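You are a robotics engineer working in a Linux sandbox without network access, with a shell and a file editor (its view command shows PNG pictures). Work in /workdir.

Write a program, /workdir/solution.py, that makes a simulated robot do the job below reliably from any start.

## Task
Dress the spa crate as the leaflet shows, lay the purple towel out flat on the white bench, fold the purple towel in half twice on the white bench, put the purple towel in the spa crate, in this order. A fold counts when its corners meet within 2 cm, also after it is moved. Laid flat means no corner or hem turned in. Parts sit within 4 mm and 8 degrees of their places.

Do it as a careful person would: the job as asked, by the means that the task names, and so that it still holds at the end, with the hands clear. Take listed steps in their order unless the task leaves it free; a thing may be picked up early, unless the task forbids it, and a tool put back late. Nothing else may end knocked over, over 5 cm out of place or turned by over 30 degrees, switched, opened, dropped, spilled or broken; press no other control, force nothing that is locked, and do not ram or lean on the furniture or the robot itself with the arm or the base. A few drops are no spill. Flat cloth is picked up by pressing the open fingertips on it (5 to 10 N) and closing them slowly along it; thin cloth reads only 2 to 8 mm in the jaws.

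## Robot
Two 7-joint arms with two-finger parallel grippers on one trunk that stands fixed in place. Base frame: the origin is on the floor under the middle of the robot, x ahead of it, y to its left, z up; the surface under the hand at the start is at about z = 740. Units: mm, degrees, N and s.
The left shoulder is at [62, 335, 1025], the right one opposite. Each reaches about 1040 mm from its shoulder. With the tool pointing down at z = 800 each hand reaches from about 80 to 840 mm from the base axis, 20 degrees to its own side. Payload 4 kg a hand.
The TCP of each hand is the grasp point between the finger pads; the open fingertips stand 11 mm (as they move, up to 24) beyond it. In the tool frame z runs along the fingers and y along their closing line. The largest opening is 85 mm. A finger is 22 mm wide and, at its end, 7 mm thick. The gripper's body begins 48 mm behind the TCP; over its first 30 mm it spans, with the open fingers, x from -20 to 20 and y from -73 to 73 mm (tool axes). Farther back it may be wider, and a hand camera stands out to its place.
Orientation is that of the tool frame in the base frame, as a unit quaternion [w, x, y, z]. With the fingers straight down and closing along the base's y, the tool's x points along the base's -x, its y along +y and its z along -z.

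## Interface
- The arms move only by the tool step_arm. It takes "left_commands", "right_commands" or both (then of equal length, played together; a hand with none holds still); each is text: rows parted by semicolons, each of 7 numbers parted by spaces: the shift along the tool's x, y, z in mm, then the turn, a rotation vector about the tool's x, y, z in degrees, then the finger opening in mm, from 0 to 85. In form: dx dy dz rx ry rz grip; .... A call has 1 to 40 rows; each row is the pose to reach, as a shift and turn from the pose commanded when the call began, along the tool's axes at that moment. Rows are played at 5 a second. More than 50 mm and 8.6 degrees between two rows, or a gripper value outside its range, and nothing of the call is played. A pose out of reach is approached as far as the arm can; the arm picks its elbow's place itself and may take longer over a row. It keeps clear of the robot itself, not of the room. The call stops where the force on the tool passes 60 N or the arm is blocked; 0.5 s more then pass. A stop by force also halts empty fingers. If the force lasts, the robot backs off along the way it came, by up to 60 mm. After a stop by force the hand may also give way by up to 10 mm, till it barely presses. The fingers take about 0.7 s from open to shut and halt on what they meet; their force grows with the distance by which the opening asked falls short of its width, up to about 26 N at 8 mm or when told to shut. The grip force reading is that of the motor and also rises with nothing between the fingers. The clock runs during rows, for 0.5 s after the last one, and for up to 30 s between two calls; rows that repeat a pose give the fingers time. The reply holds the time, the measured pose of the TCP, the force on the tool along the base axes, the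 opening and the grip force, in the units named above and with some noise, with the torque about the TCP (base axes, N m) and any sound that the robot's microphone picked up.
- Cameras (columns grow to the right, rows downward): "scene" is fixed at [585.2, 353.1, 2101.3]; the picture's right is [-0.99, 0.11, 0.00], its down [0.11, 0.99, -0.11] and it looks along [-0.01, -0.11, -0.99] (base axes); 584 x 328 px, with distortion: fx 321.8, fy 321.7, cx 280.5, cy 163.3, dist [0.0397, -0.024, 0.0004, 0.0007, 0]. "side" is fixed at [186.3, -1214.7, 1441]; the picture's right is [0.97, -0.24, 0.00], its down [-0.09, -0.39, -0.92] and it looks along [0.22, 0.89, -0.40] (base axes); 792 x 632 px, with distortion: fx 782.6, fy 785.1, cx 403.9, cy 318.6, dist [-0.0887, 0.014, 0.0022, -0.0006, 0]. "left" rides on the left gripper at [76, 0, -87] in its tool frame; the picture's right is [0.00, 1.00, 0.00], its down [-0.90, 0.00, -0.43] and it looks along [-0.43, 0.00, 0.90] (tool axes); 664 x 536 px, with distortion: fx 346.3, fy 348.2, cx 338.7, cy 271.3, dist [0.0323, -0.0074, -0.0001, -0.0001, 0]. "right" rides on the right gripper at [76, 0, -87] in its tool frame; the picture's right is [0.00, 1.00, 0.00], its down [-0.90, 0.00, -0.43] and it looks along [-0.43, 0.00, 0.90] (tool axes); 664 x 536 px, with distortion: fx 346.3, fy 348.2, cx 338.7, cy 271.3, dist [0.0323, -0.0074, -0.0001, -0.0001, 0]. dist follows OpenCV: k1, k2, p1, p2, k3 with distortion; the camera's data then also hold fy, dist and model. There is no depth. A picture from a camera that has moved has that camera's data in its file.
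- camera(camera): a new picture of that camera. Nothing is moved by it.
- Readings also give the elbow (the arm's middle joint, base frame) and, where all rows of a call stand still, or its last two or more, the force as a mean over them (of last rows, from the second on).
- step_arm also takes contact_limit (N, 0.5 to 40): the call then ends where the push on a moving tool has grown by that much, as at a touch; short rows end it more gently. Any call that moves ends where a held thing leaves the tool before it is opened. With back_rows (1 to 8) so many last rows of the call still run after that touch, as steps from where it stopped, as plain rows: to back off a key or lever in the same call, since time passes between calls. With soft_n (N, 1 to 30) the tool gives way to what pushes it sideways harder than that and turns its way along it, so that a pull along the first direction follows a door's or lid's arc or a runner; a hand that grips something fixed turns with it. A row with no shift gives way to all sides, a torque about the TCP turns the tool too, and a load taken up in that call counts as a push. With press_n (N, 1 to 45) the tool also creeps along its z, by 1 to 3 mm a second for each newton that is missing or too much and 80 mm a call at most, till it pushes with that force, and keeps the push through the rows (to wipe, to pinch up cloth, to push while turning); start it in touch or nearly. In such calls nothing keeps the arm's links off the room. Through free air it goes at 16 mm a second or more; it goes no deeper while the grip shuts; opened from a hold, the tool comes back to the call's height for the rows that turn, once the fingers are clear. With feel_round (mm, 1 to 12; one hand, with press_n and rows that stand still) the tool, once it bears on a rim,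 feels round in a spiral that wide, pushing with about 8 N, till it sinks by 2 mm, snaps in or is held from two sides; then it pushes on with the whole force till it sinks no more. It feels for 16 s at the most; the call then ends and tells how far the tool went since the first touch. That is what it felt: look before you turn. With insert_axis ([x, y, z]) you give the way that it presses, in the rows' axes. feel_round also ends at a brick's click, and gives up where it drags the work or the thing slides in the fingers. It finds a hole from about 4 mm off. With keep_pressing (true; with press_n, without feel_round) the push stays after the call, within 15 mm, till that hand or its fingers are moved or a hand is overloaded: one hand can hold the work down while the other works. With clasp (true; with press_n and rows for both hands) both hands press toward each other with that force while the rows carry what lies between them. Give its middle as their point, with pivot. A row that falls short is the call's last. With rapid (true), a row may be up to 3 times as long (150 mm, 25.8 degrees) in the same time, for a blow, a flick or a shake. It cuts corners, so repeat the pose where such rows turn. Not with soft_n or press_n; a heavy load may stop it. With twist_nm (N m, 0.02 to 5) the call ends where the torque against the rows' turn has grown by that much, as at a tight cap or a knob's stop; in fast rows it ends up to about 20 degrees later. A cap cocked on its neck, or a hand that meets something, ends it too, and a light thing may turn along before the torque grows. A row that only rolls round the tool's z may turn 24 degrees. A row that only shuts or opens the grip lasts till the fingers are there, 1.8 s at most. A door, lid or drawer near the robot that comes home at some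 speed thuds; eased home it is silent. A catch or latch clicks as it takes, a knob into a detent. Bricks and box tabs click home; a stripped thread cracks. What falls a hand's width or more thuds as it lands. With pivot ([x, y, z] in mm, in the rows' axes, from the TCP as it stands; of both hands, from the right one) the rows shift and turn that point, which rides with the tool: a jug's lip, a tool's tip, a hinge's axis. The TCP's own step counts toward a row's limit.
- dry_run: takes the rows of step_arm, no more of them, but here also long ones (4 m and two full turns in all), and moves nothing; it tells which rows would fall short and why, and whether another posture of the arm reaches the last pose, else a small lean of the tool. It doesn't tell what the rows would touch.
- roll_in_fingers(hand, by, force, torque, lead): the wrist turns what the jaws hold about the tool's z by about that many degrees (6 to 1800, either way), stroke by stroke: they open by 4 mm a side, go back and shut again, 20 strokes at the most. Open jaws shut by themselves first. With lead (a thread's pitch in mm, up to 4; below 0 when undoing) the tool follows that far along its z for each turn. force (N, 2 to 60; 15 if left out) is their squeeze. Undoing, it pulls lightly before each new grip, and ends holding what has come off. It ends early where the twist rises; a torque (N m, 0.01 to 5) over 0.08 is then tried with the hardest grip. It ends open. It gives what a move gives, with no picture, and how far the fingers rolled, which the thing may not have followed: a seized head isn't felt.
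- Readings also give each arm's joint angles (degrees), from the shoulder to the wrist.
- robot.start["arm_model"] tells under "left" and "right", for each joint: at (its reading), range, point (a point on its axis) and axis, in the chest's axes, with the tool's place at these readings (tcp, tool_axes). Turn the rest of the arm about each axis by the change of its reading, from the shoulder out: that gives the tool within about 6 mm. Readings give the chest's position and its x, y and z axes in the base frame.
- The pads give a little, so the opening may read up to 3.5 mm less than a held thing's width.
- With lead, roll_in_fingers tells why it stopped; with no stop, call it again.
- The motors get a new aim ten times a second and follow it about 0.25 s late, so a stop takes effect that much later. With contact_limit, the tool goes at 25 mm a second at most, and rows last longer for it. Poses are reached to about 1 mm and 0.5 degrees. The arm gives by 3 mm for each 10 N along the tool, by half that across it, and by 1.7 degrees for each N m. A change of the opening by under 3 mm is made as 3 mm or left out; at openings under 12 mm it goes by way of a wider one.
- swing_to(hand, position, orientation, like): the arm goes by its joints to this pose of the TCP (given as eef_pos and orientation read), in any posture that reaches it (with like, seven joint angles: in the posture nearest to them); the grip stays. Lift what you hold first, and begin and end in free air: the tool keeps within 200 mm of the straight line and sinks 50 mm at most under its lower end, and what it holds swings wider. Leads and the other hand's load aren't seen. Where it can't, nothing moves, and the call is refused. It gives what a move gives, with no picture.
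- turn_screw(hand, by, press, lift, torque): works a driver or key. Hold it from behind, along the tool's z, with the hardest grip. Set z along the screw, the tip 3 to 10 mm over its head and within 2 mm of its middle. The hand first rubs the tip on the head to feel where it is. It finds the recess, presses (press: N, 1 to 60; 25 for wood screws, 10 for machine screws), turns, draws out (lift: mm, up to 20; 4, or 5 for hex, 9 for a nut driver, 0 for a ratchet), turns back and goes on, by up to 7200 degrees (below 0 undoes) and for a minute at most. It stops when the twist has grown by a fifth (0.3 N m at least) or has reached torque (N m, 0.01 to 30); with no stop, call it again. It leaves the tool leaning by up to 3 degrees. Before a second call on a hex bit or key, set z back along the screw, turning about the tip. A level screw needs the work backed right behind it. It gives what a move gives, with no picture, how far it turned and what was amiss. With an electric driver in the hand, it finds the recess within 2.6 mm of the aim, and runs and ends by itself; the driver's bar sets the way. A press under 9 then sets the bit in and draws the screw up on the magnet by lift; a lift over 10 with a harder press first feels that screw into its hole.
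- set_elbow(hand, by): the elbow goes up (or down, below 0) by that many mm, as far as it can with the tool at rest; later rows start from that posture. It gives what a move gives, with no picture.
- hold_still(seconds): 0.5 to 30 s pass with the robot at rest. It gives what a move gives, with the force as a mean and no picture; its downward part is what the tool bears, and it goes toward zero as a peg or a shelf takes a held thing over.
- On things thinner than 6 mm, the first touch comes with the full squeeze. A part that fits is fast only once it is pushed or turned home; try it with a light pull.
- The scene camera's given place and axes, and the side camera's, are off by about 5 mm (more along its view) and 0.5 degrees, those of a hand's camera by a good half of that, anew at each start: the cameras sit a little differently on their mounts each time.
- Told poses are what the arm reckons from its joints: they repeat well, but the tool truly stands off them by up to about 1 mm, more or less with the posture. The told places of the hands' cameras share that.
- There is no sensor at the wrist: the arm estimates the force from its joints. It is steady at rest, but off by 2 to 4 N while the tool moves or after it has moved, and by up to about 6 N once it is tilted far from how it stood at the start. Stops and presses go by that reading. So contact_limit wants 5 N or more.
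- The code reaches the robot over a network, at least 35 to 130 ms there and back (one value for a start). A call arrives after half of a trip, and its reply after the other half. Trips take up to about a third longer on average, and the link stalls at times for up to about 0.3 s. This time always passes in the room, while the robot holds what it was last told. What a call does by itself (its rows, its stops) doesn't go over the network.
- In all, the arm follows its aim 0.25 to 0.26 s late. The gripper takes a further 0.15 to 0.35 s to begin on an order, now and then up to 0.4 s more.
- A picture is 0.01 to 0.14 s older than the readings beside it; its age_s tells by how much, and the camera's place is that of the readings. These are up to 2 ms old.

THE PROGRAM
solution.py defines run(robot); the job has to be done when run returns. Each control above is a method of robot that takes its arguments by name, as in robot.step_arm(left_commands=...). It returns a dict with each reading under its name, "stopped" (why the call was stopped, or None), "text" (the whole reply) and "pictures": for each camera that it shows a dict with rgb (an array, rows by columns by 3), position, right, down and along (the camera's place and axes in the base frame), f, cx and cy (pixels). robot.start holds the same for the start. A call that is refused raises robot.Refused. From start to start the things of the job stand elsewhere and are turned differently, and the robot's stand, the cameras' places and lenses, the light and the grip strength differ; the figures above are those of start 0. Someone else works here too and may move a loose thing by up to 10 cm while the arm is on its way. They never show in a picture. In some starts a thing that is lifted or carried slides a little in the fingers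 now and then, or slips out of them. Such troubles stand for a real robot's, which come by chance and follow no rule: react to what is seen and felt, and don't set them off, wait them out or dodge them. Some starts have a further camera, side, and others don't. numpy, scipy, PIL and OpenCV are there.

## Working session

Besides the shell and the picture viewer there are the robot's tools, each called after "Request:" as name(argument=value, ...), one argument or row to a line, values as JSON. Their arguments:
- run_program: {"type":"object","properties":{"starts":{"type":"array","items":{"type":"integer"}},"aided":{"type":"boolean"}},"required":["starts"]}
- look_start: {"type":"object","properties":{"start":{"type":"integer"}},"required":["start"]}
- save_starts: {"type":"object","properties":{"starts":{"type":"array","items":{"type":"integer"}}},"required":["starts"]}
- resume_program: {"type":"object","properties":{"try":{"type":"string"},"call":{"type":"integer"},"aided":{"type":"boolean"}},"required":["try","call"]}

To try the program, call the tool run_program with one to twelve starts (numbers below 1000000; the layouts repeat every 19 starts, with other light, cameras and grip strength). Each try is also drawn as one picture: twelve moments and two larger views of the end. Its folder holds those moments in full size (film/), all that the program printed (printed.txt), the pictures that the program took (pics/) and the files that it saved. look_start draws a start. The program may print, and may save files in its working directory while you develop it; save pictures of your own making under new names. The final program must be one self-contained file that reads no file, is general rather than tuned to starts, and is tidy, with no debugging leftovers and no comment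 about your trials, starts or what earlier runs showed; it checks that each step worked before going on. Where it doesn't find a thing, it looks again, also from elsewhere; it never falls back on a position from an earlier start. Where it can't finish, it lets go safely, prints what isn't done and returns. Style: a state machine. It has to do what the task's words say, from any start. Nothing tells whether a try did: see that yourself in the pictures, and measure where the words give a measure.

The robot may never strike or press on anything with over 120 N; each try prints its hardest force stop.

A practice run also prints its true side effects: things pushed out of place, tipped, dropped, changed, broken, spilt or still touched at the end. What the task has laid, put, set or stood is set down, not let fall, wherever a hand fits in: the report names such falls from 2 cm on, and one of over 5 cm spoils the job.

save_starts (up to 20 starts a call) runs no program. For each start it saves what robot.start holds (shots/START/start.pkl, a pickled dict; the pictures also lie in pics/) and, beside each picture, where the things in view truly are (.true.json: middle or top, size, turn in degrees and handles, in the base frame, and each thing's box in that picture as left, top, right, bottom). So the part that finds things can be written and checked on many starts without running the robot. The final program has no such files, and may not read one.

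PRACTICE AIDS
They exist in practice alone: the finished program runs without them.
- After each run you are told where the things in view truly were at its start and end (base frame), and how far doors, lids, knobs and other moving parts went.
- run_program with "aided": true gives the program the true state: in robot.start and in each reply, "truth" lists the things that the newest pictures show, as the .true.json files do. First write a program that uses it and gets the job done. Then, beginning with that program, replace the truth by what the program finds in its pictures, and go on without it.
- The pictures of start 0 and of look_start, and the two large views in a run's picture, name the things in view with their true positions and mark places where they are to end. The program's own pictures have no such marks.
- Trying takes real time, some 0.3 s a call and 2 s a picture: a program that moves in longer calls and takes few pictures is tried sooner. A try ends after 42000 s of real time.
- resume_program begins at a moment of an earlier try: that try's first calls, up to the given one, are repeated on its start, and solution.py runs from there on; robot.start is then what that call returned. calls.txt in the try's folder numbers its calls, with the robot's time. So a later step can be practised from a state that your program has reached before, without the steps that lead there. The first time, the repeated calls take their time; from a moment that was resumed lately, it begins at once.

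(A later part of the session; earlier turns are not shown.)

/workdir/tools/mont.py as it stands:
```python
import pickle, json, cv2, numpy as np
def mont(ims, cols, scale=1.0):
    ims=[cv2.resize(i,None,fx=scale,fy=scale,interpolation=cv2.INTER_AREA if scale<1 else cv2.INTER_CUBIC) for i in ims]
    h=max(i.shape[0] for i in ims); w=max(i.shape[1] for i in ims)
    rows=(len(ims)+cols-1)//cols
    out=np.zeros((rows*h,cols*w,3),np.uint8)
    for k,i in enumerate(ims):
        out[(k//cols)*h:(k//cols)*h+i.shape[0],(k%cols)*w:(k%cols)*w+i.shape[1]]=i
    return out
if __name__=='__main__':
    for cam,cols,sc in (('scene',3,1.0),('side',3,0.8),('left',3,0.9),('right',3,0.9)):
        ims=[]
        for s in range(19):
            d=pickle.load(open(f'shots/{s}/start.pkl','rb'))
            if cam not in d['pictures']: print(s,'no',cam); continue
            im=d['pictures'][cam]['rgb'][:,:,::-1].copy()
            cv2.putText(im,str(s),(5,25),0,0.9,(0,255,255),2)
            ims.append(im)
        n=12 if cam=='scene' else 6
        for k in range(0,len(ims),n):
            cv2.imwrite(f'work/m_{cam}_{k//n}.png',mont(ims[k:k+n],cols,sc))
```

```bash
cd /workdir && for s in 21 22 23 29; do echo "=== $s"; awk '/^turn_to_towel/{f=1} f' runs/027_start$s/log.txt | grep -v "release\|lowest\|lay at\|^    crate\|^    pose\|RESULT" | cut -c1-170 | sed 's/real=[0-9]* bow//; s/ T [0-9].*open/ open/'; done
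```

```text
=== 21
turn_to_towel #190 t=408 real=1071  
  see #196 a0.267 box [158. 248.] doubt inf [] open 0.28 top 66
hang #196 t=419 real=1101  
  pinch #202 ['l [546. 351.] c3@32 lean 0/0 m-2'] [8.0]
catch #204 t=437 real=1275  
lay_out #212 t=467 real=1652  
  see #223 a0.534 box [249. 390.] doubt 1.8 ['c2@4', 'c1@2'] open 0.53 top 46
spread #223 t=498 real=1921  
  pinch #230 ['l [491. 613.] c1@41 lean 0/0 m-5', 'r [284. 340.] c2@40 lean 5/0 m-6'] [4.4, 4.0]
    #236 step_arm  ['out of reach'] [] ('r', [281.9, 355.6, 936.3], [0.2, -0.2, 0.9], 53.2)
    #237 step_arm  ['out of reach'] [] ('r', [281.6, 355.2, 946.9], [0.5, 1.3, 0.7], 53.2)
    #238 swing_to right
  see #244 a0.990 box [286. 418.] doubt 0.4 ['c3@3', 'c0@3'] open 0.98 top 13
fold_lengthwise #244 t=546 real=2237  
  pinch #251 ['l [302. 712.] c1@43 lean 0/0 m-6', 'r [334. 356.] c2@45 lean 10/0 m-6'] [4.4, 4.8]
    under #253 l True +3,+4
    under #254 r False +1,+2
    layers #262 f1 try0 TRUE +11,-9 max 14 z [ 3 15] undererr +10,+0 toperr -0,+0 proud -1,+8 true +0,+9
    layers #264 f1 try0 TRUE -8,+7 max 10 z [ 7 16] undererr +5,+5 toperr -1,+2 proud +10,+1 true +8,+0
lay_again #264 t=589 real=2444  
  pinch #269 ['l [491. 735.] c1@44 lean -5/0 m-4'] [2.8]
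    under #271 l True +2,+4
    layers #276 f1 try1 TRUE +1,+5 max 5 z [ 6 14] undererr -2,+3 toperr -1,+1 proud +1,+4 true +0,+0
lay_again #276 t=611 real=2562  
  pinch #281 ['l [503. 733.] c0@41 lean -5/0 m-4'] [4.4]
    under #283 l True +1,+4
    layers #288 f1 try2 TRUE -9,+7 max 12 z [ 8 13] undererr -3,+4 toperr -2,+8 proud +11,+2 true +9,+0
lay_again #288 t=632 real=2708  
  pinch #293 ['l [495. 742.] c1@43 lean -10/0 m-5'] [4.8]
    under #295 l True +1,+5
    layers #300 f1 try3 TRUE -14,+7 max 16 z [ 7 13] undererr -3,+5 toperr -11,+16 proud +15,+5 true +14,+0
lay_again #300 t=652 real=2848  
  pinch #305 ['l [481. 750.] c1@49 lean -15/0 m-6'] [7.2]
    layers #310 f1 try4 TRUE -11,+12 max 16 z [ 8 12] undererr -16,+26 toperr +1,+4 proud +11,+4 true +11,+0
start_over #310 t=668 real=2947  
  see #314 a0.514 box [145. 433.] doubt 1.5 ['c3@121', 'c1@124'] open 0.51 top 22
hang #314 t=672 real=2959  
  pinch #319 ['l [463. 371.] c3@97 lean -5/0 m-2'] [4.4]
catch #321 t=692 real=3103  
lay_out #329 t=714 real=3272  
  see #340 a0.722 box [277. 426.] doubt 0.7 ['c1@3', 'c2@2'] open 0.72 top 28
spread #340 t=744 real=3451  
  pinch #347 ['l [352. 697.] c2@44 lean 0/0 m-4', 'r [478. 354.] c1@40 lean 30/0 m-20'] [4.4, 4.0]
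    #354 step_arm  ['out of reach'] [] ('r', [281.6, 345.5, 973.7], [-0.2, 2.4, 1.2], 53.6)
    #355 step_arm  ['out of reach'] [] ('r', [280.7, 343.7, 983.6], [0.7, 1.2, 0.8], 53.6)
    #356 swing_to right
  see #361 a1.000 box [281. 423.] doubt 0.4 ['c0@2', 'c3@1'] open 0.98 top 14
fold_lengthwise #361 t=795 real=3684  
  pinch #368 ['l [307. 722.] c2@41 lean -5/0 m-10', 'r [324. 356.] c1@42 lean 10/0 m-6'] [4.0, 4.0]
    under #370 l True +3,+2
    under #371 r False +4,+5
    #376 step_arm  ['out of reach'] [] ('r', [532.4, 362.1, 962.9], [1.7, 2.1, 0.5], 48.4)
    #377 step_arm  ['out of reach'] [] ('r', [532.4, 361.0, 971.7], [0.3, 2.0, -0.7], 48.4)
    #378 swing_to right
    layers #381 f1 try0 TRUE +8,-14 max 16 z [ 3 20] undererr +0,+8 toperr -36,+6 proud +37,+9 true -0,+14
lay_again #381 t=835 real=3864  
  pinch #386 ['l [493. 372.] c0@73 lean 0/0 m-2'] [7.2]
    layers #391 f1 try1 TRUE -14,-9 max 16 z [3 8] undererr +28,-4 toperr +17,+10 proud -1,-2 true +14,+9
lay_again #391 t=856 real=3971  
  pinch #396 ['l [507. 359.] c1@24 lean 0/0 m-2'] [6.4]
    layers #401 f1 try2 TRUE -10,-1 max 10 z [3 9] undererr +25,-1 toperr -19,-1 proud +30,+3 true +10,+1
lay_again #401 t=873 real=4092  
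  pinch #406 ['l [476. 365.] c1@61 lean 0/0 m-2'] [7.6]
    layers #411 f1 try3 TRUE -5,-1 max 5 z [3 9] undererr -1,-4 toperr -1,-1 proud +7,+2 true +5,+1
lay_again #411 t=890 real=4179  
  pinch #416 ['l [502. 362.] c1@45 lean 0/0 m-2'] [0.0]
    layers #420 f1 try4 TRUE -17,-2 max 17 z [ 3 12] undererr +14,-6 toperr +1,-4 proud +20,+6 true +17,+2
start_over #420 t=906 real=4229  
  see #424 a0.504 box [143. 427.] doubt 0.6 ['c0@1', 'c2@4'] open 0.50 top 28
hang #424 t=910 real=4241  
  pinch #429 ['l [438. 367.] c1@84 lean -10/0 m-3'] [4.8]
catch #431 t=930 real=4400  
lay_out #439 t=964 real=4770  
  see #451 a0.407 box [152. 414.] doubt 1.5 ['c3@5', 'c1@129'] open 0.41 top 46
hang #451 t=995 real=5111  
  pinch #456 ['l [255. 404.] c3@40 lean -25/0 m-21'] [4.4]
catch #458 t=1012 real=5270  
lay_out #481 t=1094 real=6231  
  see #493 a0.561 box [274. 426.] doubt 1.8 ['c0@0', 'c3@5'] open 0.56 top 43
spread #493 t=1127 real=6474  
hang #493 t=1127 real=6476  
  pinch #498 ['l [312. 735.] c3@38 lean -25/0 m-8'] [4.0]
END t=1150 open 0.13 top 669 gaps 
=== 22
turn_to_towel #227 t=445 real=1251  
  see #232 a0.286 box [177. 262.] doubt inf [] open 0.29 top 60
hang #232 t=451 real=1273  
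  pinch #237 ['l [716. 307.] c2@45 lean 15/0 m-7'] [3.6]
catch #239 t=469 real=1401  
lay_out #247 t=494 real=1577  
  see #258 a0.602 box [238. 484.] doubt 1.4 ['c0@3', 'c3@2'] open 0.61 top 27
spread #258 t=520 real=1776  
  pinch #265 ['l [461. 551.] c3@43 lean 0/0 m-2', 'r [308. 244.] c0@40 lean 0/0 m-3'] [3.9, 4.4]
  see #276 a0.972 box [282. 416.] doubt 0.7 ['c1@3', 'c2@1'] open 0.97 top 19
spread #276 t=564 real=2074  
  pinch #283 ['l [536. 663.] c2@43 lean 0/0 m-4', 'r [516. 305.] c1@41 lean 25/0 m-11'] [4.4, 3.9]
  see #293 a1.011 box [281. 420.] doubt 0.4 ['c0@3', 'c3@4'] open 1.00 top 13
fold_lengthwise #293 t=607 real=2321  
  pinch #300 ['l [335. 665.] c2@39 lean 0/0 m-2', 'r [333. 295.] c1@43 lean 0/0 m-2'] [4.4, 4.4]
    under #302 l True +2,+1
    under #303 r True +3,+1
    #307 step_arm  ['out of reach'] [] ('r', [544.2, 296.7, 970.9], [1.8, -0.9, 0.8], 47.6)
    #308 step_arm  ['out of reach'] [] ('r', [543.3, 295.2, 983.2], [1.9, 0.4, 0.7], 47.6)
    #309 swing_to right
    layers #312 f1 try0 TRUE -18,-10 max 21 z [ 5 17] undererr +3,+1 toperr -3,-1 proud +23,+12 true +18,+10
lay_again #312 t=648 real=2525  
  pinch #317 ['l [510. 305.] c1@47 lean 0/0 m-2'] [3.1]
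    under #319 l True +4,+0
    layers #324 f1 try1 TRUE +2,-8 max 8 z [ 6 18] undererr +10,-1 toperr -1,+0 proud +3,+7 true +0,+8
lay_again #324 t=669 real=2645  
  pinch #329 ['l [521. 301.] c1@45 lean 0/0 m-2'] [3.9]
    under #331 l True +4,-2
    layers #336 f1 try2 TRUE -5,-7 max 9 z [ 5 12] undererr +5,-2 toperr -1,+0 proud +10,+6 true +5,+7
lay_again #336 t=687 real=2767  
  pinch #341 ['l [505. 300.] c1@45 lean 0/0 m-2'] [3.6]
    under #343 l True +5,-2
    layers #348 f1 try3 TRUE -0,-7 max 7 z [ 6 15] undererr +8,-1 toperr -1,-0 proud +5,+6 true +0,+7
    layers #350 f1 try0 TRUE -10,+1 max 10 z [ 3 14] undererr +0,+4 toperr -1,+1 proud +11,+2 true +10,+0
lay_again #350 t=709 real=2899  
  pinch #355 ['l [524. 660.] c2@44 lean 0/0 m-1'] [3.1]
    under #357 l True +1,+2
    layers #362 f1 try1 TRUE -5,+5 max 7 z [ 3 17] undererr +4,+1 toperr -1,+1 proud +7,+1 true +5,+0
  see #366 a0.522 box [153. 426.] STRIP far -5,+5 near -0,-8 z [ 3. 17. 15.  5.]
fold_across #366 t=732 real=3031  
  pinch #371 ['l [494. 326.] c1@68 lean 0/28 m-0'] [7.5]
    under #373 l True +6,+4 +10,-1
    layers #378 f2 try0 TRUE +4,-5 +5,-7 -9,-7 max 14 z [ 3 11 17 21] undererr +2,-2 toperr -2,+2 proud +18,+4 true +14,+7
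lay_again #378 t=758 real=3238  
  pinch #383 ['l [517. 541.] c0@69 lean 0/28 m-1'] [14.3]
    layers #388 f2 try1 TRUE +35,-7 +37,-9 +19,-2 max 38 z [ 3 13 19 38] undererr +11,-9 toperr -2,+4 proud +22,-0 true +18,+2
lay_again #388 t=777 real=3395  
  pinch #393 ['l [530. 528.] c3@56 lean 0/28 m-1'] [14.3]
    layers #398 f2 try2 TRUE +31,-8 +37,-10 +18,+1 max 38 z [ 3 10 14 37] undererr +26,-18 toperr -3,+3 proud +22,-0 true +19,+0
lay_again #398 t=795 real=3544  
  pinch #403 ['l [541. 516.] c3@55 lean 0/28 m-1'] [14.3]
    layers #408 f2 try3 TRUE +10,+13 +19,+7 +8,+21 max 22 z [ 3  6  9 20] undererr +39,-19 toperr +3,+1 proud +10,+1 true +11,+0
lay_again #408 t=812 real=3670  
  pinch #413 ['l [546. 518.] c3@47 lean 0/28 m-1'] [15.6]
    layers #418 f2 try4 TRUE +3,+5 +13,-0 +1,+17 max 21 z [ 3 10  9 23] undererr +38,-23 toperr +3,+2 proud +11,+1 true +12,-0
start_over #418 t=830 real=3794  
  see #422 a0.259 box [154. 215.] doubt inf [] open 0.26 top 40
hang #422 t=835 real=3808  
  pinch #427 ['l [488. 576.] c1@95 lean 0/0 m-0'] [6.0]
catch #429 t=852 real=3933  
lay_out #437 t=896 real=4241  
  see #448 a0.363 box [145. 420.] doubt 0.8 ['c2@15', 'c1@130'] open 0.36 top 36
hang #448 t=924 real=4421  
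    mismatch #450 0.15
  pinch #453 ['l [273. 292.] c3@22 lean -25/0 m-8'] [3.9]
catch #455 t=942 real=4552  
lay_out #462 t=969 real=4788  
  see #473 a0.578 box [227. 406.] doubt 0.7 ['c0@37', 'c3@47'] open 0.58 top 42
spread #473 t=998 real=5100  
  pinch #480 ['l [347. 663.] c3@25 lean 0/0 m-4', 'r [450. 317.] c0@15 lean 25/0 m-12'] [6.0, 7.5]
  see #491 a0.928 box [275. 423.] doubt 0.8 ['c1@11', 'c2@3'] open 0.91 top 30
spread #491 t=1042 real=5438  
  pinch #498 ['l [505. 661.] c2@44 lean 0/0 m-3', 'r [486. 305.] c1@33 lean 20/0 m-8'] [4.4, 4.4]
  see #508 a1.016 box [281. 421.] doubt 0.3 ['c1@6', 'c2@2'] open 1.00 top 18
fold_lengthwise #508 t=1085 real=5669  
  pinch #515 ['l [333. 661.] c2@42 lean 0/0 m-1', 'r [332. 292.] c1@41 lean 0/0 m-2'] [4.7, 3.9]
    under #517 l True +2,-2
    under #518 r True +2,-1
    layers #524 f1 try0 TRUE -9,-1 max 9 z [3 9] undererr -0,-1 toperr -1,-2 proud +10,+2 true +9,+1
lay_again #524 t=1124 real=5986  
  pinch #529 ['l [518. 289.] c1@46 lean 0/0 m-2'] [6.0]
    layers #534 f1 try1 TRUE -26,+2 max 26 z [3 9] undererr +3,+0 toperr +2,+2 proud +25,-1 true +26,-0
lay_again #534 t=1145 real=6141  
  pinch #539 ['l [501. 283.] c1@41 lean 0/0 m-2'] [6.0]
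END t=1161 open 0.52 top 27 gaps 01:29 23:6
=== 23
turn_to_towel #196 t=414 real=1122  
  see #200 a0.266 box [159. 246.] doubt inf [] open 0.27 top 76
hang #200 t=419 real=1138  
  pinch #205 ['l [712. 317.] c2@40 lean 25/0 m-9'] [3.9]
catch #207 t=436 real=1237  
lay_out #215 t=472 real=1480  
  see #225 a0.607 box [225. 495.] doubt 1.6 ['c1@4', 'c2@5'] open 0.61 top 23
spread #225 t=498 real=1632  
  pinch #232 ['l [352. 647.] c2@53 lean 0/0 m-2', 'r [436. 319.] c1@39 lean 25/0 m-11'] [4.3, 4.3]
  see #244 a0.997 box [283. 419.] doubt 0.4 ['c0@6', 'c3@2'] open 0.99 top 15
spread #244 t=545 real=1952  
  pinch #251 ['l [500. 653.] c3@43 lean 0/0 m-2', 'r [527. 287.] c0@37 lean 20/0 m-15'] [3.9, 3.5]
  see #262 a0.994 box [280. 422.] doubt 0.4 ['c1@6', 'c2@2'] open 0.98 top 15
fold_lengthwise #262 t=590 real=2221  
  pinch #269 ['l [328. 654.] c3@45 lean -5/0 m-2', 'r [325. 289.] c0@43 lean 0/0 m-2'] [3.9, 4.3]
    under #271 l True +4,+3
    under #272 r True +1,+2
    layers #278 f1 try0 TRUE +13,-29 max 32 z [3 9] undererr -5,+4 toperr +2,+1 proud +1,+28 true +0,+29
lay_again #278 t=628 real=2398  
  pinch #283 ['l [542. 317.] c0@42 lean 0/0 m-2'] [3.5]
    under #285 l True +5,+1
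    layers #290 f1 try1 TRUE +2,-1 max 2 z [ 3 13] undererr +1,+0 toperr +4,+0 proud +0,+2 true +0,+1
lay_again #290 t=649 real=2529  
  pinch #295 ['l [537. 287.] c1@40 lean 0/0 m-2'] [3.1]
    under #297 l False +1,-6
    layers #303 f1 try2 TRUE +3,-9 max 9 z [ 3 15] undererr +1,-8 toperr +1,+0 proud +0,+10 true +0,+9
    layers #305 f1 try0 TRUE -1,-1 max 1 z [ 5 11] undererr -2,+15 toperr +1,+3 proud +3,+3 true +1,+1
lay_again #305 t=675 real=2671  
  pinch #310 ['l [527. 645.] c3@42 lean 0/0 m-1'] [3.9]
    under #312 l True +2,+5
    layers #317 f1 try1 TRUE +0,+7 max 7 z [ 5 12] undererr -2,+5 toperr +3,+2 proud +0,+2 true +0,+0
  see #321 a0.519 box [143. 433.] STRIP far +0,+7 near +4,-10 z [ 5. 12. 12.  3.]
fold_across #321 t=698 real=2806  
  pinch #326 ['l [521. 305.] c0@64 lean -20/28 m-14'] [7.4]
    under #328 l True +6,+4 +1,+6
    layers #333 f2 try0 TRUE +5,-2 +13,-8 +5,-7 max 15 z [ 3  9 14 20] undererr -6,+5 toperr -2,+7 proud +11,+6 true +8,+7
lay_again #333 t=724 real=2999  
  pinch #338 ['l [526. 553.] c1@66 lean 0/28 m-1'] [8.6]
    under #340 l True +5,+7 -1,+9
    layers #345 f2 try1 TRUE +5,-2 -10,-3 -3,+8 max 15 z [ 3  9 14 25] undererr +0,+7 toperr +2,+8 proud +8,+2 true +8,-0
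lay_again #345 t=744 real=3150  
  pinch #350 ['l [544. 549.] c0@51 lean 0/28 m-1'] [9.0]
    under #352 l True +5,+9 -0,+11
    layers #357 f2 try2 TRUE +6,-2 +4,-3 +6,+3 max 7 z [ 3  8 14 28] undererr +1,+8 toperr +1,+8 proud +1,+2 true +0,+0
  see #361 a0.268 box [150. 218.] PACK 7  -1,+6 -3,+4 +4,+6 z [ 3.  8. 14. 28.]
stow #361 t=767 real=3340  
  pinch #368 ['l [552. 542.] c2@60 lean 0/28 m-1'] [15.6]
  see #378 a0.260 box [146. 219.] PACK 22  -3,+12 +1,+22 +1,+21 z [ 8.  8.  8. 15.]
check_stowed #378 t=809 real=3697  
    layers #382 f2 try0 TRUE +11,-5 +22,-2 +21,-2 max 22 z [ 8  8  8 15] undererr +11,+13 toperr +3,+4 proud +1,+4 true +1,+2
check_job #382 t=812 real=3707  
END t=838 open 0.26 top 39 gaps 01:1 02:22 03:11 12:21 13:10 23:12
=== 29
turn_to_towel #195 t=399 real=1110  
  see #201 a0.264 box [167. 238.] doubt inf [] open 0.28 top 64
hang #201 t=410 real=1142  
  pinch #206 ['l [724. 398.] c2@46 lean 5/0 m-2'] [4.1]
catch #208 t=428 real=1268  
lay_out #215 t=441 real=1403  
  see #226 a0.611 box [254. 460.] doubt 2.6 ['c0@5', 'c2@35'] open 0.61 top 36
spread #226 t=468 real=1596  
  pinch #233 ['l [361. 627.] c2@33 lean -5/0 m-4', 'r [291. 234.] c0@39 lean 0/0 m-4'] [6.8, 4.9]
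  see #244 a0.532 box [252. 436.] doubt 1.6 ['c1@1', 'c2@2'] open 0.55 top 35
spread #244 t=515 real=1915  
  pinch #251 ['l [301. 660.] c2@45 lean 0/0 m-3', 'r [475. 356.] c1@43 lean 45/0 m-15'] [6.8, 4.3]
  see #263 a1.000 box [283. 422.] doubt 0.4 ['c1@4', 'c2@4'] open 1.00 top 12
fold_lengthwise #263 t=561 real=2219  
  pinch #270 ['l [305. 655.] c2@43 lean -5/0 m-5', 'r [275. 295.] c1@41 lean 0/0 m-1'] [4.3, 3.5]
    under #272 l True +4,-0
    under #273 r True +5,+1
    layers #280 f1 try0 TRUE -19,-12 max 23 z [ 3 19] undererr +6,+1 toperr -3,+0 proud +24,+13 true +19,+12
lay_again #280 t=600 real=2387  
  pinch #285 ['l [452. 286.] c1@46 lean 0/0 m-2'] [3.5]
    under #287 l True +4,-2
    layers #292 f1 try1 TRUE +0,-11 max 11 z [ 3 16] undererr +9,-3 toperr -2,-1 proud +4,+10 true +0,+11
    layers #295 f1 try0 TRUE -9,+4 max 10 z [ 6 17] undererr +2,+1 toperr -1,+0 proud +12,+2 true +9,-0
lay_again #295 t=632 real=2550  
  pinch #301 ['l [492. 641.] c2@44 lean 0/0 m-1'] [3.5]
    under #303 l True +1,+0
    layers #308 f1 try1 TRUE +2,+4 max 4 z [ 6 14] undererr +1,+4 toperr +1,+1 proud -1,+2 true +0,-0
  see #312 a0.515 box [151. 420.] STRIP far +2,+4 near -0,-11 z [ 6. 14. 16.  3.]
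fold_across #312 t=658 real=2698  
  pinch #317 ['l [445. 300.] c1@69 lean -5/28 m-2'] [8.1]
    under #319 l True +5,+2 +8,+1
    layers #324 f2 try0 TRUE +2,-1 +3,+3 -11,+6 max 15 z [ 4 11 17 21] undererr +2,-0 toperr +0,-0 proud +16,+0 true +15,+0
lay_again #324 t=683 real=2892  
  pinch #329 ['l [490. 517.] c0@69 lean 0/28 m-1'] [13.5]
    layers #334 f2 try1 TRUE +9,+17 +11,+21 -8,+36 max 37 z [ 3  6 12 23] undererr +1,-3 toperr +1,-2 proud +19,+1 true +19,-0
lay_again #334 t=701 real=3037  
  pinch #339 ['l [504. 514.] c3@60 lean 0/28 m-1'] [16.7]
    layers #344 f2 try2 TRUE +10,+7 +47,+12 +35,+23 max 48 z [ 3  3 16 38] undererr +38,-8 toperr -2,+3 proud +15,+2 true +12,+0
lay_again #344 t=718 real=3178  
  pinch #349 ['l [511. 515.] c3@27 lean 0/28 m-1'] [16.5]
    layers #354 f2 try3 TRUE +9,+5 +40,+10 +26,+25 max 42 z [ 3  3 16 39] undererr +34,-14 toperr +1,+1 proud +16,+1 true +14,+0
lay_again #354 t=735 real=3331  
  pinch #359 ['l [519. 513.] c3@31 lean 0/28 m-1'] [16.7]
    layers #364 f2 try4 TRUE +7,+5 +39,+11 +27,+25 max 41 z [ 3  3 16 38] undererr +38,-19 toperr -2,+3 proud +15,+3 true +12,-0
start_over #364 t=751 real=3437  
  see #368 a0.255 box [155. 209.] doubt inf [] open 0.25 top 50
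hang #368 t=754 real=3448  
  pinch #373 ['l [526. 407.] c3@129 lean 0/0 m-1'] [5.9]
catch #375 t=772 real=3602  
lay_out #382 t=801 real=3818  
  see #393 a0.664 box [336. 356.] doubt 3.5 ['c2@44', 'c1@1'] open 0.66 top 19
hang #393 t=830 real=4018  
  pinch #398 ['l [325. 307.] c2@44 lean -15/0 m-4'] [4.1]
catch #400 t=846 real=4127  
lay_out #407 t=880 real=4351  
  see #417 a0.625 box [230. 483.] doubt 6.7 ['c1@3', 'c2@4'] open 0.63 top 27
hang #417 t=910 real=4524  
  pinch #422 ['l [259. 235.] c0@44 lean -25/0 m-6'] [4.1]
catch #424 t=929 real=4673  
lay_out #431 t=962 real=5027  
  see #442 a0.616 box [236. 481.] doubt 1.1 ['c2@9', 'c1@1'] open 0.62 top 25
spread #442 t=990 real=5265  
  pinch #449 ['l [468. 511.] c1@44 lean 0/0 m-1', 'r [236. 249.] c2@53 lean 0/0 m-3'] [7.3, 7.6]
  see #460 a0.943 box [282. 419.] doubt 0.6 ['c3@2', 'c0@3'] open 0.94 top 25
spread #460 t=1034 real=5579  
  pinch #467 ['l [531. 631.] c0@40 lean 0/0 m-2', 'r [449. 278.] c3@42 lean 10/0 m-5'] [4.3, 3.5]
  see #477 a1.002 box [281. 420.] doubt 0.3 ['c2@2', 'c1@2'] open 1.00 top 12
fold_lengthwise #477 t=1073 real=5859  
  pinch #484 ['l [331. 663.] c0@40 lean 0/0 m-3', 'r [290. 298.] c3@43 lean 0/0 m-1'] [3.2, 4.9]
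    under #486 l True +2,-2
    under #487 r True +3,+1
    #491 step_arm  ['out of reach'] [] ('r', [500.0, 277.8, 989.8], [-0.8, -0.6, -3.2], 47.5)
    #492 step_arm  ['out of reach'] [] ('r', [499.5, 276.1, 999.4], [0.8, 1.3, -2.5], 47.5)
    #493 swing_to right
    layers #496 f1 try0 TRUE +3,-9 max 10 z [ 3 20] undererr +9,+1 toperr -3,+0 proud +2,+10 true -0,+9
lay_again #496 t=1112 real=6140  
  pinch #501 ['l [481. 285.] c3@46 lean 0/0 m-2'] [3.2]
    under #503 l False +16,-1
    layers #508 f1 try1 TRUE +17,-12 max 21 z [ 3 15] undererr +21,-3 toperr -1,-1 proud -1,+12 true +0,+12
    layers #510 f1 try0 TRUE +2,+5 max 6 z [3 8] undererr -5,+2 toperr +0,-0 proud -2,+2 true +0,+0
lay_again #510 t=1134 real=6325  
  pinch #515 ['l [534. 641.] c1@39 lean 0/0 m-1'] [4.3]
    under #517 l True -1,+0
END t=1150 open 0.52 top 25 gaps 01:21 23:19
```

```bash
cd /workdir && for s in 31 32 33 34 35; do echo "=== $s"; awk '/^turn_to_towel/{f=1} f' runs/027_start$s/log.txt | grep -v "release\|lowest\|lay at\|^    crate\|^    pose\|RESULT\|^catch\|^lay_out\|^lay_again\|^spread\|swing_to\|out of reach" | cut -c1-150 | sed 's/real=[0-9]* bow//; s/ T [0-9].*open/ open/; s/lean 0\/0//g'; done | awk '!/pinch/ || !/, .r /' | cut -c1-140
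```

```text
=== 31
turn_to_towel #273 t=559 real=1553  
  see #279 a0.263 box [161. 248.] doubt inf [] open 0.27 top 75
hang #279 t=569 real=1578  
    mismatch #281 0.10
  pinch #284 ['l [588. 482.] c3@68  m-1'] [5.1]
  see #305 a0.535 box [279. 345.] doubt 4.2 ['c1@2', 'c3@87'] open 0.53 top 46
hang #305 t=633 real=2146  
  pinch #310 ['l [284. 339.] c1@44 lean -25/0 m-6'] [4.0]
  see #334 a0.642 box [274. 455.] doubt 0.7 ['c2@2', 'c1@1'] open 0.64 top 26
  see #354 a1.002 box [281. 423.] doubt 0.3 ['c3@3', 'c0@4'] open 0.99 top 14
fold_lengthwise #354 t=747 real=2995  
    under #363 l True +4,+5
    under #364 r False +6,+0
    layers #371 f1 try0 TRUE +5,-18 max 18 z [4 7] undererr +6,+0 toperr +4,-1 proud +1,+18 true +0,+18
  pinch #376 ['l [571. 369.] c2@42  m-2'] [4.8]
    under #378 l False +3,+2
    layers #384 f1 try1 TRUE +1,-8 max 8 z [3 9] undererr +3,+3 toperr +3,+0 proud -0,+9 true +0,+8
    layers #387 f1 try0 TRUE -2,+6 max 6 z [ 8 14] undererr +2,+6 toperr -2,-0 proud +5,+2 true +2,+0
  see #391 a0.513 box [142. 430.] STRIP far -2,+6 near +1,-8 z [ 8. 14.  9.  3.]
fold_across #391 t=817 real=3354  
  pinch #396 ['l [554. 380.] c2@64 lean 0/28 m-0'] [8.0]
    under #398 l True +9,-0 +4,+2
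    layers #403 f2 try0 TRUE +4,-3 +11,-1 +5,-6 max 11 z [ 6 12 18 23] undererr -0,+0 toperr -2,+3 proud +8,+5 true +6,+6
  see #408 a0.263 box [147. 215.] PACK 11  -3,+4 -1,+11 -5,+6 z [ 6. 12. 18. 23.]
stow #408 t=848 real=3541  
  pinch #416 ['l [559. 611.] c0@64 lean 0/16 m-5'] [14.1]
  see #426 a0.257 box [146. 210.] PACK 7  -5,+5 -1,+3 -2,+2 z [ 8. 13. 19. 26.]
check_stowed #426 t=891 real=3844  
    layers #430 f2 try0 TRUE +4,-6 +3,-2 +1,-2 max 7 z [ 8 13 19 26] undererr +0,+11 toperr -1,+3 proud +4,+3 true +2,+2
check_job #430 t=894 real=3855  
inspect #436 t=901 real=3876 jar 
take #444 t=926 real=3932 jar right merit 196 seat True lean 0 open 74 hold [ 0.  0. 24.] 
    follow #446 jar from err [-1.3 -0.1 -8. ] dz 0 dx 0 -> err [-2.8  4.  -6.9] dz 1 dx 0
bring_to_seat #450 t=943 real=3972 jar 
seat #455 t=949 real=3991 jar 
check_part #462 t=963 real=4029 jar 
turn_to_towel #466 t=967 real=4041  
  see #471 a0.261 box [147. 210.] PACK 7  -5,+5 -1,+3 -2,+2 z [ 8. 13. 19. 26.]
check_stowed #471 t=975 real=4059  
    layers #475 f2 try0 TRUE +4,-6 +3,-2 +1,-2 max 7 z [ 8 13 19 26] undererr +0,+11 toperr -1,+2 proud +3,+4 true +2,+2
check_job #475 t=980 real=4073  
END t=993 open 0.26 top 44 gaps 01:7 02:3 03:2 12:4 13:4 23:1
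=== 32
turn_to_towel #179 t=372 real=1024  
  see #183 a0.273 box [168. 244.] doubt inf [] open 0.28 top 63
hang #183 t=376 real=1037  
  pinch #188 ['l [735. 432.] c2@45 lean 20/0 m-15'] [4.4]
  see #214 a0.546 box [190. 482.] doubt 1.3 ['c1@2', 'c2@15'] open 0.55 top 26
  see #232 a0.974 box [278. 421.] doubt 0.4 ['c0@2', 'c3@4'] open 0.96 top 19
  see #249 a1.002 box [283. 422.] doubt 0.4 ['c1@3', 'c2@5'] open 0.99 top 15
fold_lengthwise #249 t=543 real=2088  
    under #258 l True +4,+3
    under #259 r True +1,+4
    layers #266 f1 try0 TRUE +7,-6 max 9 z [3 8] undererr +2,+4 toperr +3,-2 proud +2,+8 true -0,+6
  pinch #271 ['l [546. 340.] c1@42  m-2'] [4.8]
    under #273 l False +3,-1
    layers #279 f1 try1 TRUE +6,-11 max 13 z [ 3 15] undererr +5,-1 toperr -3,-2 proud +2,+11 true +0,+11
    layers #281 f1 try0 TRUE +13,-2 max 14 z [3 3] undererr +3,+5 toperr +0,+2 proud -1,+2 true +0,+2
  pinch #286 ['l [600. 692.] c2@34  m-3'] [8.0]
    layers #292 f1 try1 TRUE +14,+1 max 14 z [3 3] undererr +2,+2 toperr +0,+1 proud +1,+2 true -0,+0
  pinch #297 ['l [601. 697.] c2@31  m-3'] [4.4]
    under #299 l False +3,+4
    layers #304 f1 try2 TRUE -21,+9 max 22 z [3 7] undererr +1,+3 toperr -2,+3 proud +22,+1 true +21,+0
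  pinch #309 ['l [567. 711.] c3@45  m-3'] [5.3]
    under #311 l True +2,+1
    layers #316 f1 try3 TRUE -11,+5 max 12 z [3 9] undererr -2,+2 toperr +1,+3 proud +9,+3 true +11,+0
  pinch #321 ['l [569. 711.] c3@42  m-3'] [4.8]
    under #323 l True +0,+1
    layers #328 f1 try4 TRUE +12,-1 max 12 z [3 3] undererr -2,+1 toperr -0,+3 proud +0,+2 true -0,+1
start_over #328 t=696 real=2990  
  see #332 a0.502 box [146. 430.] doubt 1.0 ['c1@124', 'c2@122'] open 0.50 top 21
hang #332 t=701 real=3004  
  pinch #337 ['l [595. 693.] c2@35  m-2'] [5.3]
  see #357 a0.339 box [137. 383.] doubt 2.7 ['c1@4', 'c3@58'] open 0.34 top 42
hang #357 t=773 real=3564  
  pinch #362 ['l [296. 621.] c2@26 lean -5/0 m-2'] [6.0]
  see #383 a0.419 box [196. 403.] doubt 1.3 ['c1@84', 'c2@35'] open 0.42 top 43
hang #383 t=860 real=4147  
  pinch #388 ['l [357. 713.] c2@30 lean -25/0 m-15'] [4.4]
  see #412 a0.573 box [235. 456.] doubt 1.1 ['c1@5', 'c2@2'] open 0.58 top 42
  see #435 a1.013 box [282. 420.] doubt 0.3 ['c0@3', 'c3@2'] open 1.00 top 14
fold_lengthwise #435 t=998 real=5169  
    under #444 l True +2,+3
    under #445 r True +1,+1
    layers #451 f1 try0 TRUE -8,-7 max 11 z [ 5 14] undererr +8,+2 toperr -3,-2 proud +12,+8 true +8,+7
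  pinch #457 ['l [517. 340.] c1@47  m-2'] [2.7]
    under #459 l True +1,+1
    layers #464 f1 try1 TRUE +5,-11 max 12 z [ 4 12] undererr +0,+1 toperr -1,-1 proud +1,+10 true +0,+11
    layers #466 f1 try0 TRUE +3,-2 max 4 z [ 3 15] undererr -4,+4 toperr -1,+1 proud +0,+3 true +0,+2
  pinch #471 ['l [587. 693.] c3@42  m-3'] [4.4]
    under #473 l False -4,+3
    layers #478 f1 try1 TRUE -3,+8 max 8 z [ 3 14] undererr -6,+0 toperr -2,-0 proud +5,+3 true +3,-0
  pinch #483 ['l [583. 703.] c3@46  m-3'] [4.4]
    under #485 l True +1,+3
    layers #490 f1 try2 TRUE +1,+9 max 9 z [ 3 10] undererr -2,+3 toperr -1,+1 proud +0,+3 true +0,+0
  see #494 a0.517 box [143. 435.] STRIP far +0,+9 near +6,-19 z [ 3. 10. 13.  5.]
fold_across #494 t=1114 real=5929  
  pinch #499 ['l [520. 368.] c1@67 lean 0/28 m-0'] [7.7]
    under #501 l True +8,+2 +15,+1
    layers #506 f2 try0 TRUE +9,-2 +14,+2 +8,-7 max 15 z [ 3  8 13 21] undererr -2,+1 toperr -0,-0 proud +12,+8 true +7,+9
  pinch #511 ['l [564. 609.] c3@69 lean 0/28 m-1'] [9.5]
END t=1154 open 0.26 top 38 gaps 01:5 02:11 03:17 12:16 13:22 23:6
=== 33
turn_to_towel #172 t=347 real=924  
  see #177 a0.270 box [176. 269.] doubt inf [] open 0.27 top 59
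hang #177 t=356 real=948  
  pinch #182 ['l [657. 351.] c2@44  m-1'] [3.2]
    #184 step_arm row 18 (left hand): the held thing left th ['left the tool'] [] ('l', [565.9, 370.1, 1180.1], [1.2, -0.2, -1.6], 0.0)
  LOST at ['line 1941, in hold_up', 'line 1825, in check_hold'] [0.0, 85.3]
  see #190 a0.245 box [197. 200.] doubt inf [] open 0.24 top 67
hang #190 t=377 real=1052  
  pinch #195 ['l [488. 388.] c0@45 lean -5/0 m-3'] [4.1]
  see #220 a0.623 box [250. 504.] doubt 0.9 ['c3@1', 'c0@1'] open 0.63 top 19
  see #240 a0.999 box [282. 423.] doubt 0.5 ['c2@3', 'c1@2'] open 1.00 top 11
fold_lengthwise #240 t=516 real=1992  
    under #249 l True +5,+2
    under #250 r False +5,+3
    layers #260 f1 try0 TRUE -8,-12 max 14 z [ 3 11] undererr +6,+2 toperr -1,-0 proud +12,+12 true +8,+12
  pinch #265 ['l [483. 358.] c3@45  m-2'] [4.3]
    under #267 l True +2,+2
    layers #272 f1 try1 TRUE +3,-7 max 8 z [ 3 10] undererr +0,+3 toperr -2,-0 proud +1,+8 true +0,+7
    layers #274 f1 try0 TRUE -9,-1 max 9 z [ 3 10] undererr +5,+4 toperr -2,-1 proud +13,+2 true +9,+1
  pinch #279 ['l [500. 711.] c0@46  m-3'] [4.9]
    under #281 l True +3,+2
    layers #286 f1 try1 TRUE -13,+7 max 15 z [ 3 14] undererr -2,+3 toperr -14,+4 proud +29,+1 true +13,+0
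  pinch #292 ['l [489. 724.] c0@55  m-3'] [8.1]
    layers #298 f1 try2 TRUE -42,+8 max 43 z [3 7] undererr -7,+1 toperr -5,+5 proud +47,+0 true +42,-0
  pinch #303 ['l [477. 728.] c0@47 lean -5/0 m-4'] [8.1]
    layers #308 f1 try3 TRUE -54,+12 max 55 z [3 9] undererr +1,+1 toperr +55,-11 proud -2,+0 true +54,+0
  see #312 a0.535 box [150. 436.] STRIP far -54,+13 near +5,-23 z [ 3.  9. 11.  3.]
fold_across #312 t=664 real=2769  
  pinch #317 ['l [486. 381.] c3@62 lean 0/28 m-0'] [6.4]
    under #319 l True -8,+46 -1,+0
    layers #325 f2 try0 TRUE +7,-43 -11,-3 -21,-9 max 45 z [ 3 12 12 29] undererr -12,-1 toperr -5,-1 proud +28,+9 true +28,+9
  pinch #330 ['l [507. 595.] c2@73 lean 0/28 m-1'] [11.9]
    layers #335 f2 try1 TRUE -19,-46 -8,-8 -21,-2 max 50 z [ 3 13  8 46] undererr +9,-3 toperr -3,+1 proud +27,+2 true +21,+2
  pinch #340 ['l [517. 583.] c0@57 lean 0/28 m-1'] [12.8]
    layers #345 f2 try2 TRUE -15,-48 -6,-6 -19,+2 max 51 z [ 3 13  9 43] undererr +10,-5 toperr -1,+3 proud +24,-0 true +19,+0
  pinch #350 ['l [524. 586.] c0@57 lean 0/28 m-1'] [13.3]
    layers #355 f2 try3 TRUE -35,-42 -9,-6 -14,-1 max 55 z [ 3 13  8 41] undererr +6,-12 toperr -4,+4 proud +20,+2 true +14,+1
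  pinch #360 ['l [530. 591.] c0@35 lean 0/28 m-1'] [13.6]
    layers #365 f2 try4 TRUE -32,-43 -3,-7 -12,-2 max 53 z [ 3 12  9 29] undererr +3,-17 toperr -2,+5 proud +16,+3 true +12,+2
start_over #365 t=760 real=3509  
  see #369 a0.278 box [165. 210.] doubt inf [] open 0.27 top 57
hang #369 t=764 real=3521  
  pinch #374 ['l [470. 645.] c0@68  m-0'] [8.1]
  LOST at ['line 1973, in catch'] [8.1, 85.3]
  see #404 a0.186 box [137. 173.] doubt inf [] open 0.18 top 58
hang #404 t=824 real=4005  
  pinch #409 ['l [441. 388.] c2@74 lean -5/0 m-2'] [7.5]
  see #429 a0.357 box [144. 397.] doubt 2.0 ['c1@112', 'c2@50'] open 0.36 top 46
hang #429 t=907 real=4670  
  pinch #434 ['l [392. 654.] c2@35  m-1'] [5.5]
  see #461 a0.581 box [204. 511.] doubt 0.7 ['c1@1', 'c2@8'] open 0.59 top 27
  LOST at ['line 2003, in spread', 'line 2333, in pinch', 'line 1820, in pinch', 'line 1825, in check_hold'] [6.4, 1.2]
  see #476 a0.591 box [209. 510.] doubt 1.1 ['c1@1', 'c2@10'] open 0.59 top 25
  LOST at ['line 2003, in spread', 'line 2333, in pinch', 'line 1820, in pinch', 'line 1825, in check_hold'] [7.5, 0.0]
  see #491 a0.589 box [218. 496.] doubt 1.2 ['c1@1', 'c2@13'] open 0.59 top 24
    #498 step_arm row 2 (right hand): the held thing left th ['left the tool'] [] ('l', [254.1, 685.6, 791.2], [-0.5, 0.4, -0.5], 9.3) ('r',
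  LOST at ['line 2010, in spread', 'line 1837, in carry', 'line 1825, in check_hold'] [9.6, 0.0]
  see #511 a0.342 box [214. 284.] doubt inf [] open 0.34 top 51
hang #511 t=1106 real=6369  
  pinch #516 ['l [308. 432.] c2@40 lean -20/0 m-5'] [4.9]
  LOST at ['line 1973, in catch'] [4.3, 85.3]
END t=1161 open 0.29 top 58 gaps 
=== 34
turn_to_towel #399 t=762 real=2299  
  see #403 a0.275 box [168. 244.] doubt inf [] open 0.28 top 61
hang #403 t=767 real=2311  
  pinch #408 ['l [687. 332.] c2@43 lean 5/0 m-2'] [3.2]
  see #430 a0.606 box [245. 493.] doubt 1.3 ['c1@1', 'c2@6'] open 0.61 top 24
hang #430 t=848 real=2900  
  pinch #435 ['l [283. 312.] c0@42 lean -25/0 m-17'] [4.4]
  see #458 a0.744 box [265. 426.] doubt 1.6 ['c2@5', 'c1@2'] open 0.74 top 28
hang #458 t=934 real=3486  
  pinch #463 ['l [414. 703.] c0@43 lean 30/0 m-36'] [3.6]
  see #484 a0.633 box [231. 499.] doubt 2.7 ['c2@4', 'c1@2'] open 0.63 top 23
    mismatch #488 0.42
  LOST at ['line 2003, in spread', 'line 2333, in pinch', 'line 1811, in pinch'] [47.9, 47.9]
  see #493 a0.633 box [231. 499.] doubt 2.6 ['c2@4', 'c1@2'] open 0.63 top 23
    mismatch #497 0.20
  see #514 a0.915 box [291. 416.] doubt 0.6 ['c3@4', 'c0@3'] open 0.91 top 37
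  see #534 a1.020 box [283. 422.] doubt 0.2 ['c3@3', 'c0@2'] open 1.00 top 12
fold_lengthwise #534 t=1119 real=4404  
    under #543 l True +3,+1
    under #544 r False +9,+2
    layers #555 f1 try0 TRUE +1,-14 max 14 z [ 3 10] undererr +10,+5 toperr +0,+1 proud +2,+13 true +0,+14
END t=1162 open 0.51 top 19 gaps 01:22 23:14
=== 35
turn_to_towel #193 t=398 real=1085  
  see #197 a0.301 box [180. 259.] doubt inf [] open 0.30 top 63
hang #197 t=403 real=1101  
  pinch #202 ['l [649. 348.] c2@42  m-1'] [3.1]
  see #223 a0.473 box [212. 498.] doubt 2.3 ['c0@7', 'c3@2'] open 0.48 top 41
hang #223 t=474 real=1586  
    mismatch #225 0.24
  pinch #225 ['l [350. 306.] c0@40  m-34'] [52.5]
  LOST at ['line 1934, in hang', 'line 2333, in pinch', 'line 1811, in pinch'] [52.5, 53.3]
  see #229 a0.471 box [216. 499.] doubt 2.6 ['c0@3', 'c3@2'] open 0.48 top 41
hang #229 t=494 real=1638  
    mismatch #231 0.18
  pinch #234 ['l [431. 728.] c2@39 lean -20/0 m-56'] [3.9]
  see #257 a0.626 box [272. 436.] doubt 0.7 ['c0@0', 'c3@4'] open 0.63 top 24
  see #279 a0.993 box [288. 419.] doubt 0.5 ['c1@3', 'c2@2'] open 0.99 top 9
fold_lengthwise #279 t=628 real=2566  
    under #288 l True +4,+0
    under #289 r False +1,+3
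    layers #300 f1 try0 TRUE +5,-19 max 20 z [4 8] undererr +0,+4 toperr +1,+1 proud -2,+19 true +0,+19
  pinch #305 ['l [581. 355.] c0@42  m-2'] [7.5]
    layers #311 f1 try1 TRUE +5,-13 max 14 z [ 6 10] undererr -4,+4 toperr +0,-0 proud -1,+14 true +0,+13
  pinch #316 ['l [584. 354.] c0@44  m-2'] [7.5]
    layers #321 f1 try2 TRUE +6,-11 max 13 z [ 6 13] undererr -6,-1 toperr +0,-1 proud +0,+13 true +0,+11
  pinch #326 ['l [587. 351.] c0@44  m-2'] [4.7]
    under #328 l False
    layers #333 f1 try3 TRUE -7,-15 max 16 z [3 9] undererr -9,-4 toperr -1,+4 proud +7,+13 true +7,+15
    layers #335 f1 try0 TRUE +4,+3 max 5 z [ 3 13] undererr -8,+11 toperr -0,+2 proud +1,+3 true +0,-0
  pinch #340 ['l [608. 697.] c2@39  m-3'] [4.4]
    under #342 l False -7,+9
    layers #348 f1 try1 TRUE -23,+8 max 25 z [4 3] undererr -9,+8 toperr +3,+9 proud +19,+1 true +23,+0
  pinch #353 ['l [585. 710.] c3@37  m-3'] [4.4]
    under #355 l True -0,+3
    layers #360 f1 try2 TRUE +12,-2 max 12 z [3 4] undererr -3,+3 toperr -2,+1 proud +2,+6 true +0,+2
  pinch #365 ['l [618. 693.] c2@37 lean -5/0 m-4'] [4.7]
    under #367 l False -7,+6
    layers #372 f1 try3 TRUE -25,+10 max 26 z [5 4] undererr -10,+6 toperr +2,+9 proud +22,+3 true +25,-0
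  pinch #377 ['l [592. 714.] c3@38  m-3'] [7.3]
    layers #382 f1 try4 TRUE -15,+14 max 21 z [5 8] undererr -1,+3 toperr +2,+2 proud +13,+5 true +15,+0
start_over #382 t=822 real=3633  
  see #386 a0.509 box [141. 435.] doubt 0.3 ['c1@134', 'c3@119'] open 0.51 top 25
hang #386 t=826 real=3644  
  pinch #391 ['l [588. 345.] c0@31  m-1'] [4.4]
  see #413 a0.331 box [147. 423.] doubt 1.8 ['c2@120', 'c1@44'] open 0.34 top 38
hang #413 t=904 real=4177  
  pinch #418 ['l [451. 725.] c1@19 lean -5/0 m-11'] [6.8]
  see #438 a0.348 box [140. 418.] doubt 1.3 ['c3@136', 'c0@3'] open 0.35 top 42
hang #438 t=990 real=4990  
  pinch #443 ['l [450. 725.] c1@27 lean 45/0 m-22'] [4.4]
  see #464 a0.489 box [153. 428.] doubt 0.9 ['c3@114', 'c0@72'] open 0.50 top 52
hang #464 t=1060 real=5846  
  pinch #469 ['l [477. 683.] c0@42  m-2'] [4.7]
  see #489 a0.478 box [192. 421.] doubt 1.9 ['c2@10', 'c1@2'] open 0.48 top 44
END t=1153 open 0.48 top 44 gaps 
```

```bash
cd /workdir && cat tools/lk.py tools/common.py work/cv.py | head -80; grep -A14 "^lay_again #335" runs/027_start35/log.txt | cut -c1-170
```

```text
#!/usr/bin/env python3
"""lk.py cols scale run:n,n,n ..."""
exec(open('/workdir/tools/common.py').read())
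ims=[]
for a in sys.argv[3:]:
    run,ns=a.split(':')
    for n in ns.split(','):
        v=look(run,int(n)); ims.append(label(bgr(v),run.split('start')[1]+' #'+n))
cv2.imwrite('/workdir/work/a.png',mont(ims,int(sys.argv[1]),float(sys.argv[2])))
import pickle, json, glob, sys, os, time
sys.path.insert(0,'/workdir/tools')
from mont import mont
for _f in sorted(glob.glob('/workdir/src/[a-w]_*.py')):
    exec(compile(open(_f).read(), _f, 'exec'))
def load(png,opening=85.,mount=Pose()):
    d=json.load(open(png[:-4]+'.json')); d['rgb']=cv2.imread(png)[...,::-1]
    v=View(d,mount,None,opening); v.name=png
    if png[:-4].endswith(('left','right')):
        a=np.radians(25.5); Rc=np.array([[0,1,0],[-np.cos(a),0,-np.sin(a)],[-np.sin(a),0,np.cos(a)]]).T
        v.tool=v.told@Pose([76,0,-87],Rc).inv()
    return v
def truth(s):
    T={}
    for f in glob.glob(f'/workdir/shots/{s%19}/pics/*.true.json')+glob.glob(f'/workdir/shots/{s%19+19}/pics/*.true.json'):
        for th in json.load(open(f))['things']: T.setdefault(th['name']+('_top' if 'top' in th else ''),th)
    return T
def body(t):
    x = heading(t['yaw']); a = np.radians(t['tilt'])
    z = np.cos(a) * UP + np.sin(a) * heading(t['yaw'] - 90)
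    return Pose(t['centre'], np.stack([x, np.cross(z, x), z], -1))
def flat(t): return Pose(at(t['centre'],740),turn(UP,t['yaw']))
def bgr(v): return v.rgb[...,::-1].copy()
np.set_printoptions(suppress=True,linewidth=170,precision=2)

if os.path.exists('/workdir/work/a.png'): os.remove('/workdir/work/a.png')

def looks(run):
    d=glob.glob(f'/workdir/runs/{run}')[0]; L=json.load(open(d+'/looks.json'))
    F=[f for f in sorted(glob.glob(d+'/pics/*.png'),key=lambda f:int(os.path.basename(f).split('_')[0])) if not os.path.basename(f).startswith('000')][-len(L):]
    return {l['n']:(l,f) for l,f in zip(L,F)}
_LK={}
def look(run,n):
    if run not in _LK: _LK[run]=looks(run)
    l,f=_LK[run][n]; v=load(f,l['opening'],Pose(*l['mount'])); v.truth=l['truth']; v.n=n; v.camera=l['camera']; return v
def label(im,text):
    cv2.putText(im,text,(5,22),0,0.7,(0,255,255),2); return im
exec(open('/workdir/tools/common.py').read())
import re
def closes(runs):
    out=[]
    for run in runs:
        for l in open('/workdir/runs/%s/log.txt'%run):
            m=re.search(r'see #(\d+).*(STRIP|PACK)(.*) z',l)
            if m: last=m
            if l.strip().startswith('close'): out.append((run,last.group(2),last.group(3),int(last.group(1)),eval(l.split('close')[1])))
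    return out
RUNS=['023_start%d'%s for s in (1,4,3,5,6,9,11,12,14,17,18)]
def corners(v): return np.array(v.truth['purple towel']['own_corners'])
def crop(v,p,r=60,k=3,mark=True,gain=1.0):
    c=v.project(p).astype(int); im=cv2.copyMakeBorder(bgr(v),200,200,200,200,0)[c[1]+200-r:c[1]+200+r,c[0]+200-r:c[0]+200+r]
    im=np.clip(im*(150/np.median(bgr(v)[v.mask('purple')][:,0])),0,255).astype(np.uint8); im=cv2.resize(im,None,fx=k,fy=k,interpolation=cv2.INTER_CUBIC)
    if mark:
        K=corners(v)
        for q,col in zip(K[np.argsort(K[:,2])],((0,0,255),(0,255,255),(0,255,0),(255,255,0))): cv2.circle(im,tuple(((v.project(q)-c+r+0.5)*k).astype(int)),2,col,-1)
    return im
if __name__=='__main__':
    P=[c for c in closes(RUNS) if c[1]=='PACK']; print(len(P)); ims=[]
    for c in [P[i] for i in eval(sys.argv[1])]:
        print(c)
        for n in c[4]:
            v=look(c[0],n); ims.append(crop(v,corners(v).mean(0),40,3))
    cv2.imwrite('work/a.png',mont(ims,6,1.0))
lay_again #335 t=732 real=3169  
  pinch #340 ['l [608. 697.] c2@39 lean 0/0 m-3'] [4.4]
    under #342 l False -7,+9
  release #343 [('l', array([605., 710., 750.]), 4.4, array([ 1., -1.,  4.]))]
    layers #348 f1 try1 TRUE -23,+8 max 25 z [4 3] undererr -9,+8 toperr +3,+9 proud +19,+1 true +23,+0
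lay_again #348 t=757 real=3329  
  pinch #353 ['l [585. 710.] c3@37 lean 0/0 m-3'] [4.4]
    under #355 l True -0,+3
  release #356 [('l', array([612., 707., 750.]), 4.4, array([ 1., -0.,  4.]))]
    layers #360 f1 try2 TRUE +12,-2 max 12 z [3 4] undererr -3,+3 toperr -2,+1 proud +2,+6 true +0,+2
lay_again #360 t=778 real=3416  
  pinch #365 ['l [618. 693.] c2@37 lean -5/0 m-4'] [4.7]
    under #367 l False -7,+6
  release #368 [('l', array([613., 708., 750.]), 4.4, array([ 0., -0.,  2.]))]
    layers #372 f1 try3 TRUE -25,+10 max 26 z [5 4] undererr -10,+6 toperr +2,+9 proud +22,+3 true +25,-0
```

```bash
cd /workdir && python tools/lk.py 3 0.8 027_start35:335,342,348,355,360,372 2>&1 | tail -2; ls runs/027_start35/pics | tail -3
```

```text
542_left.png
544_left.json
544_left.png
```

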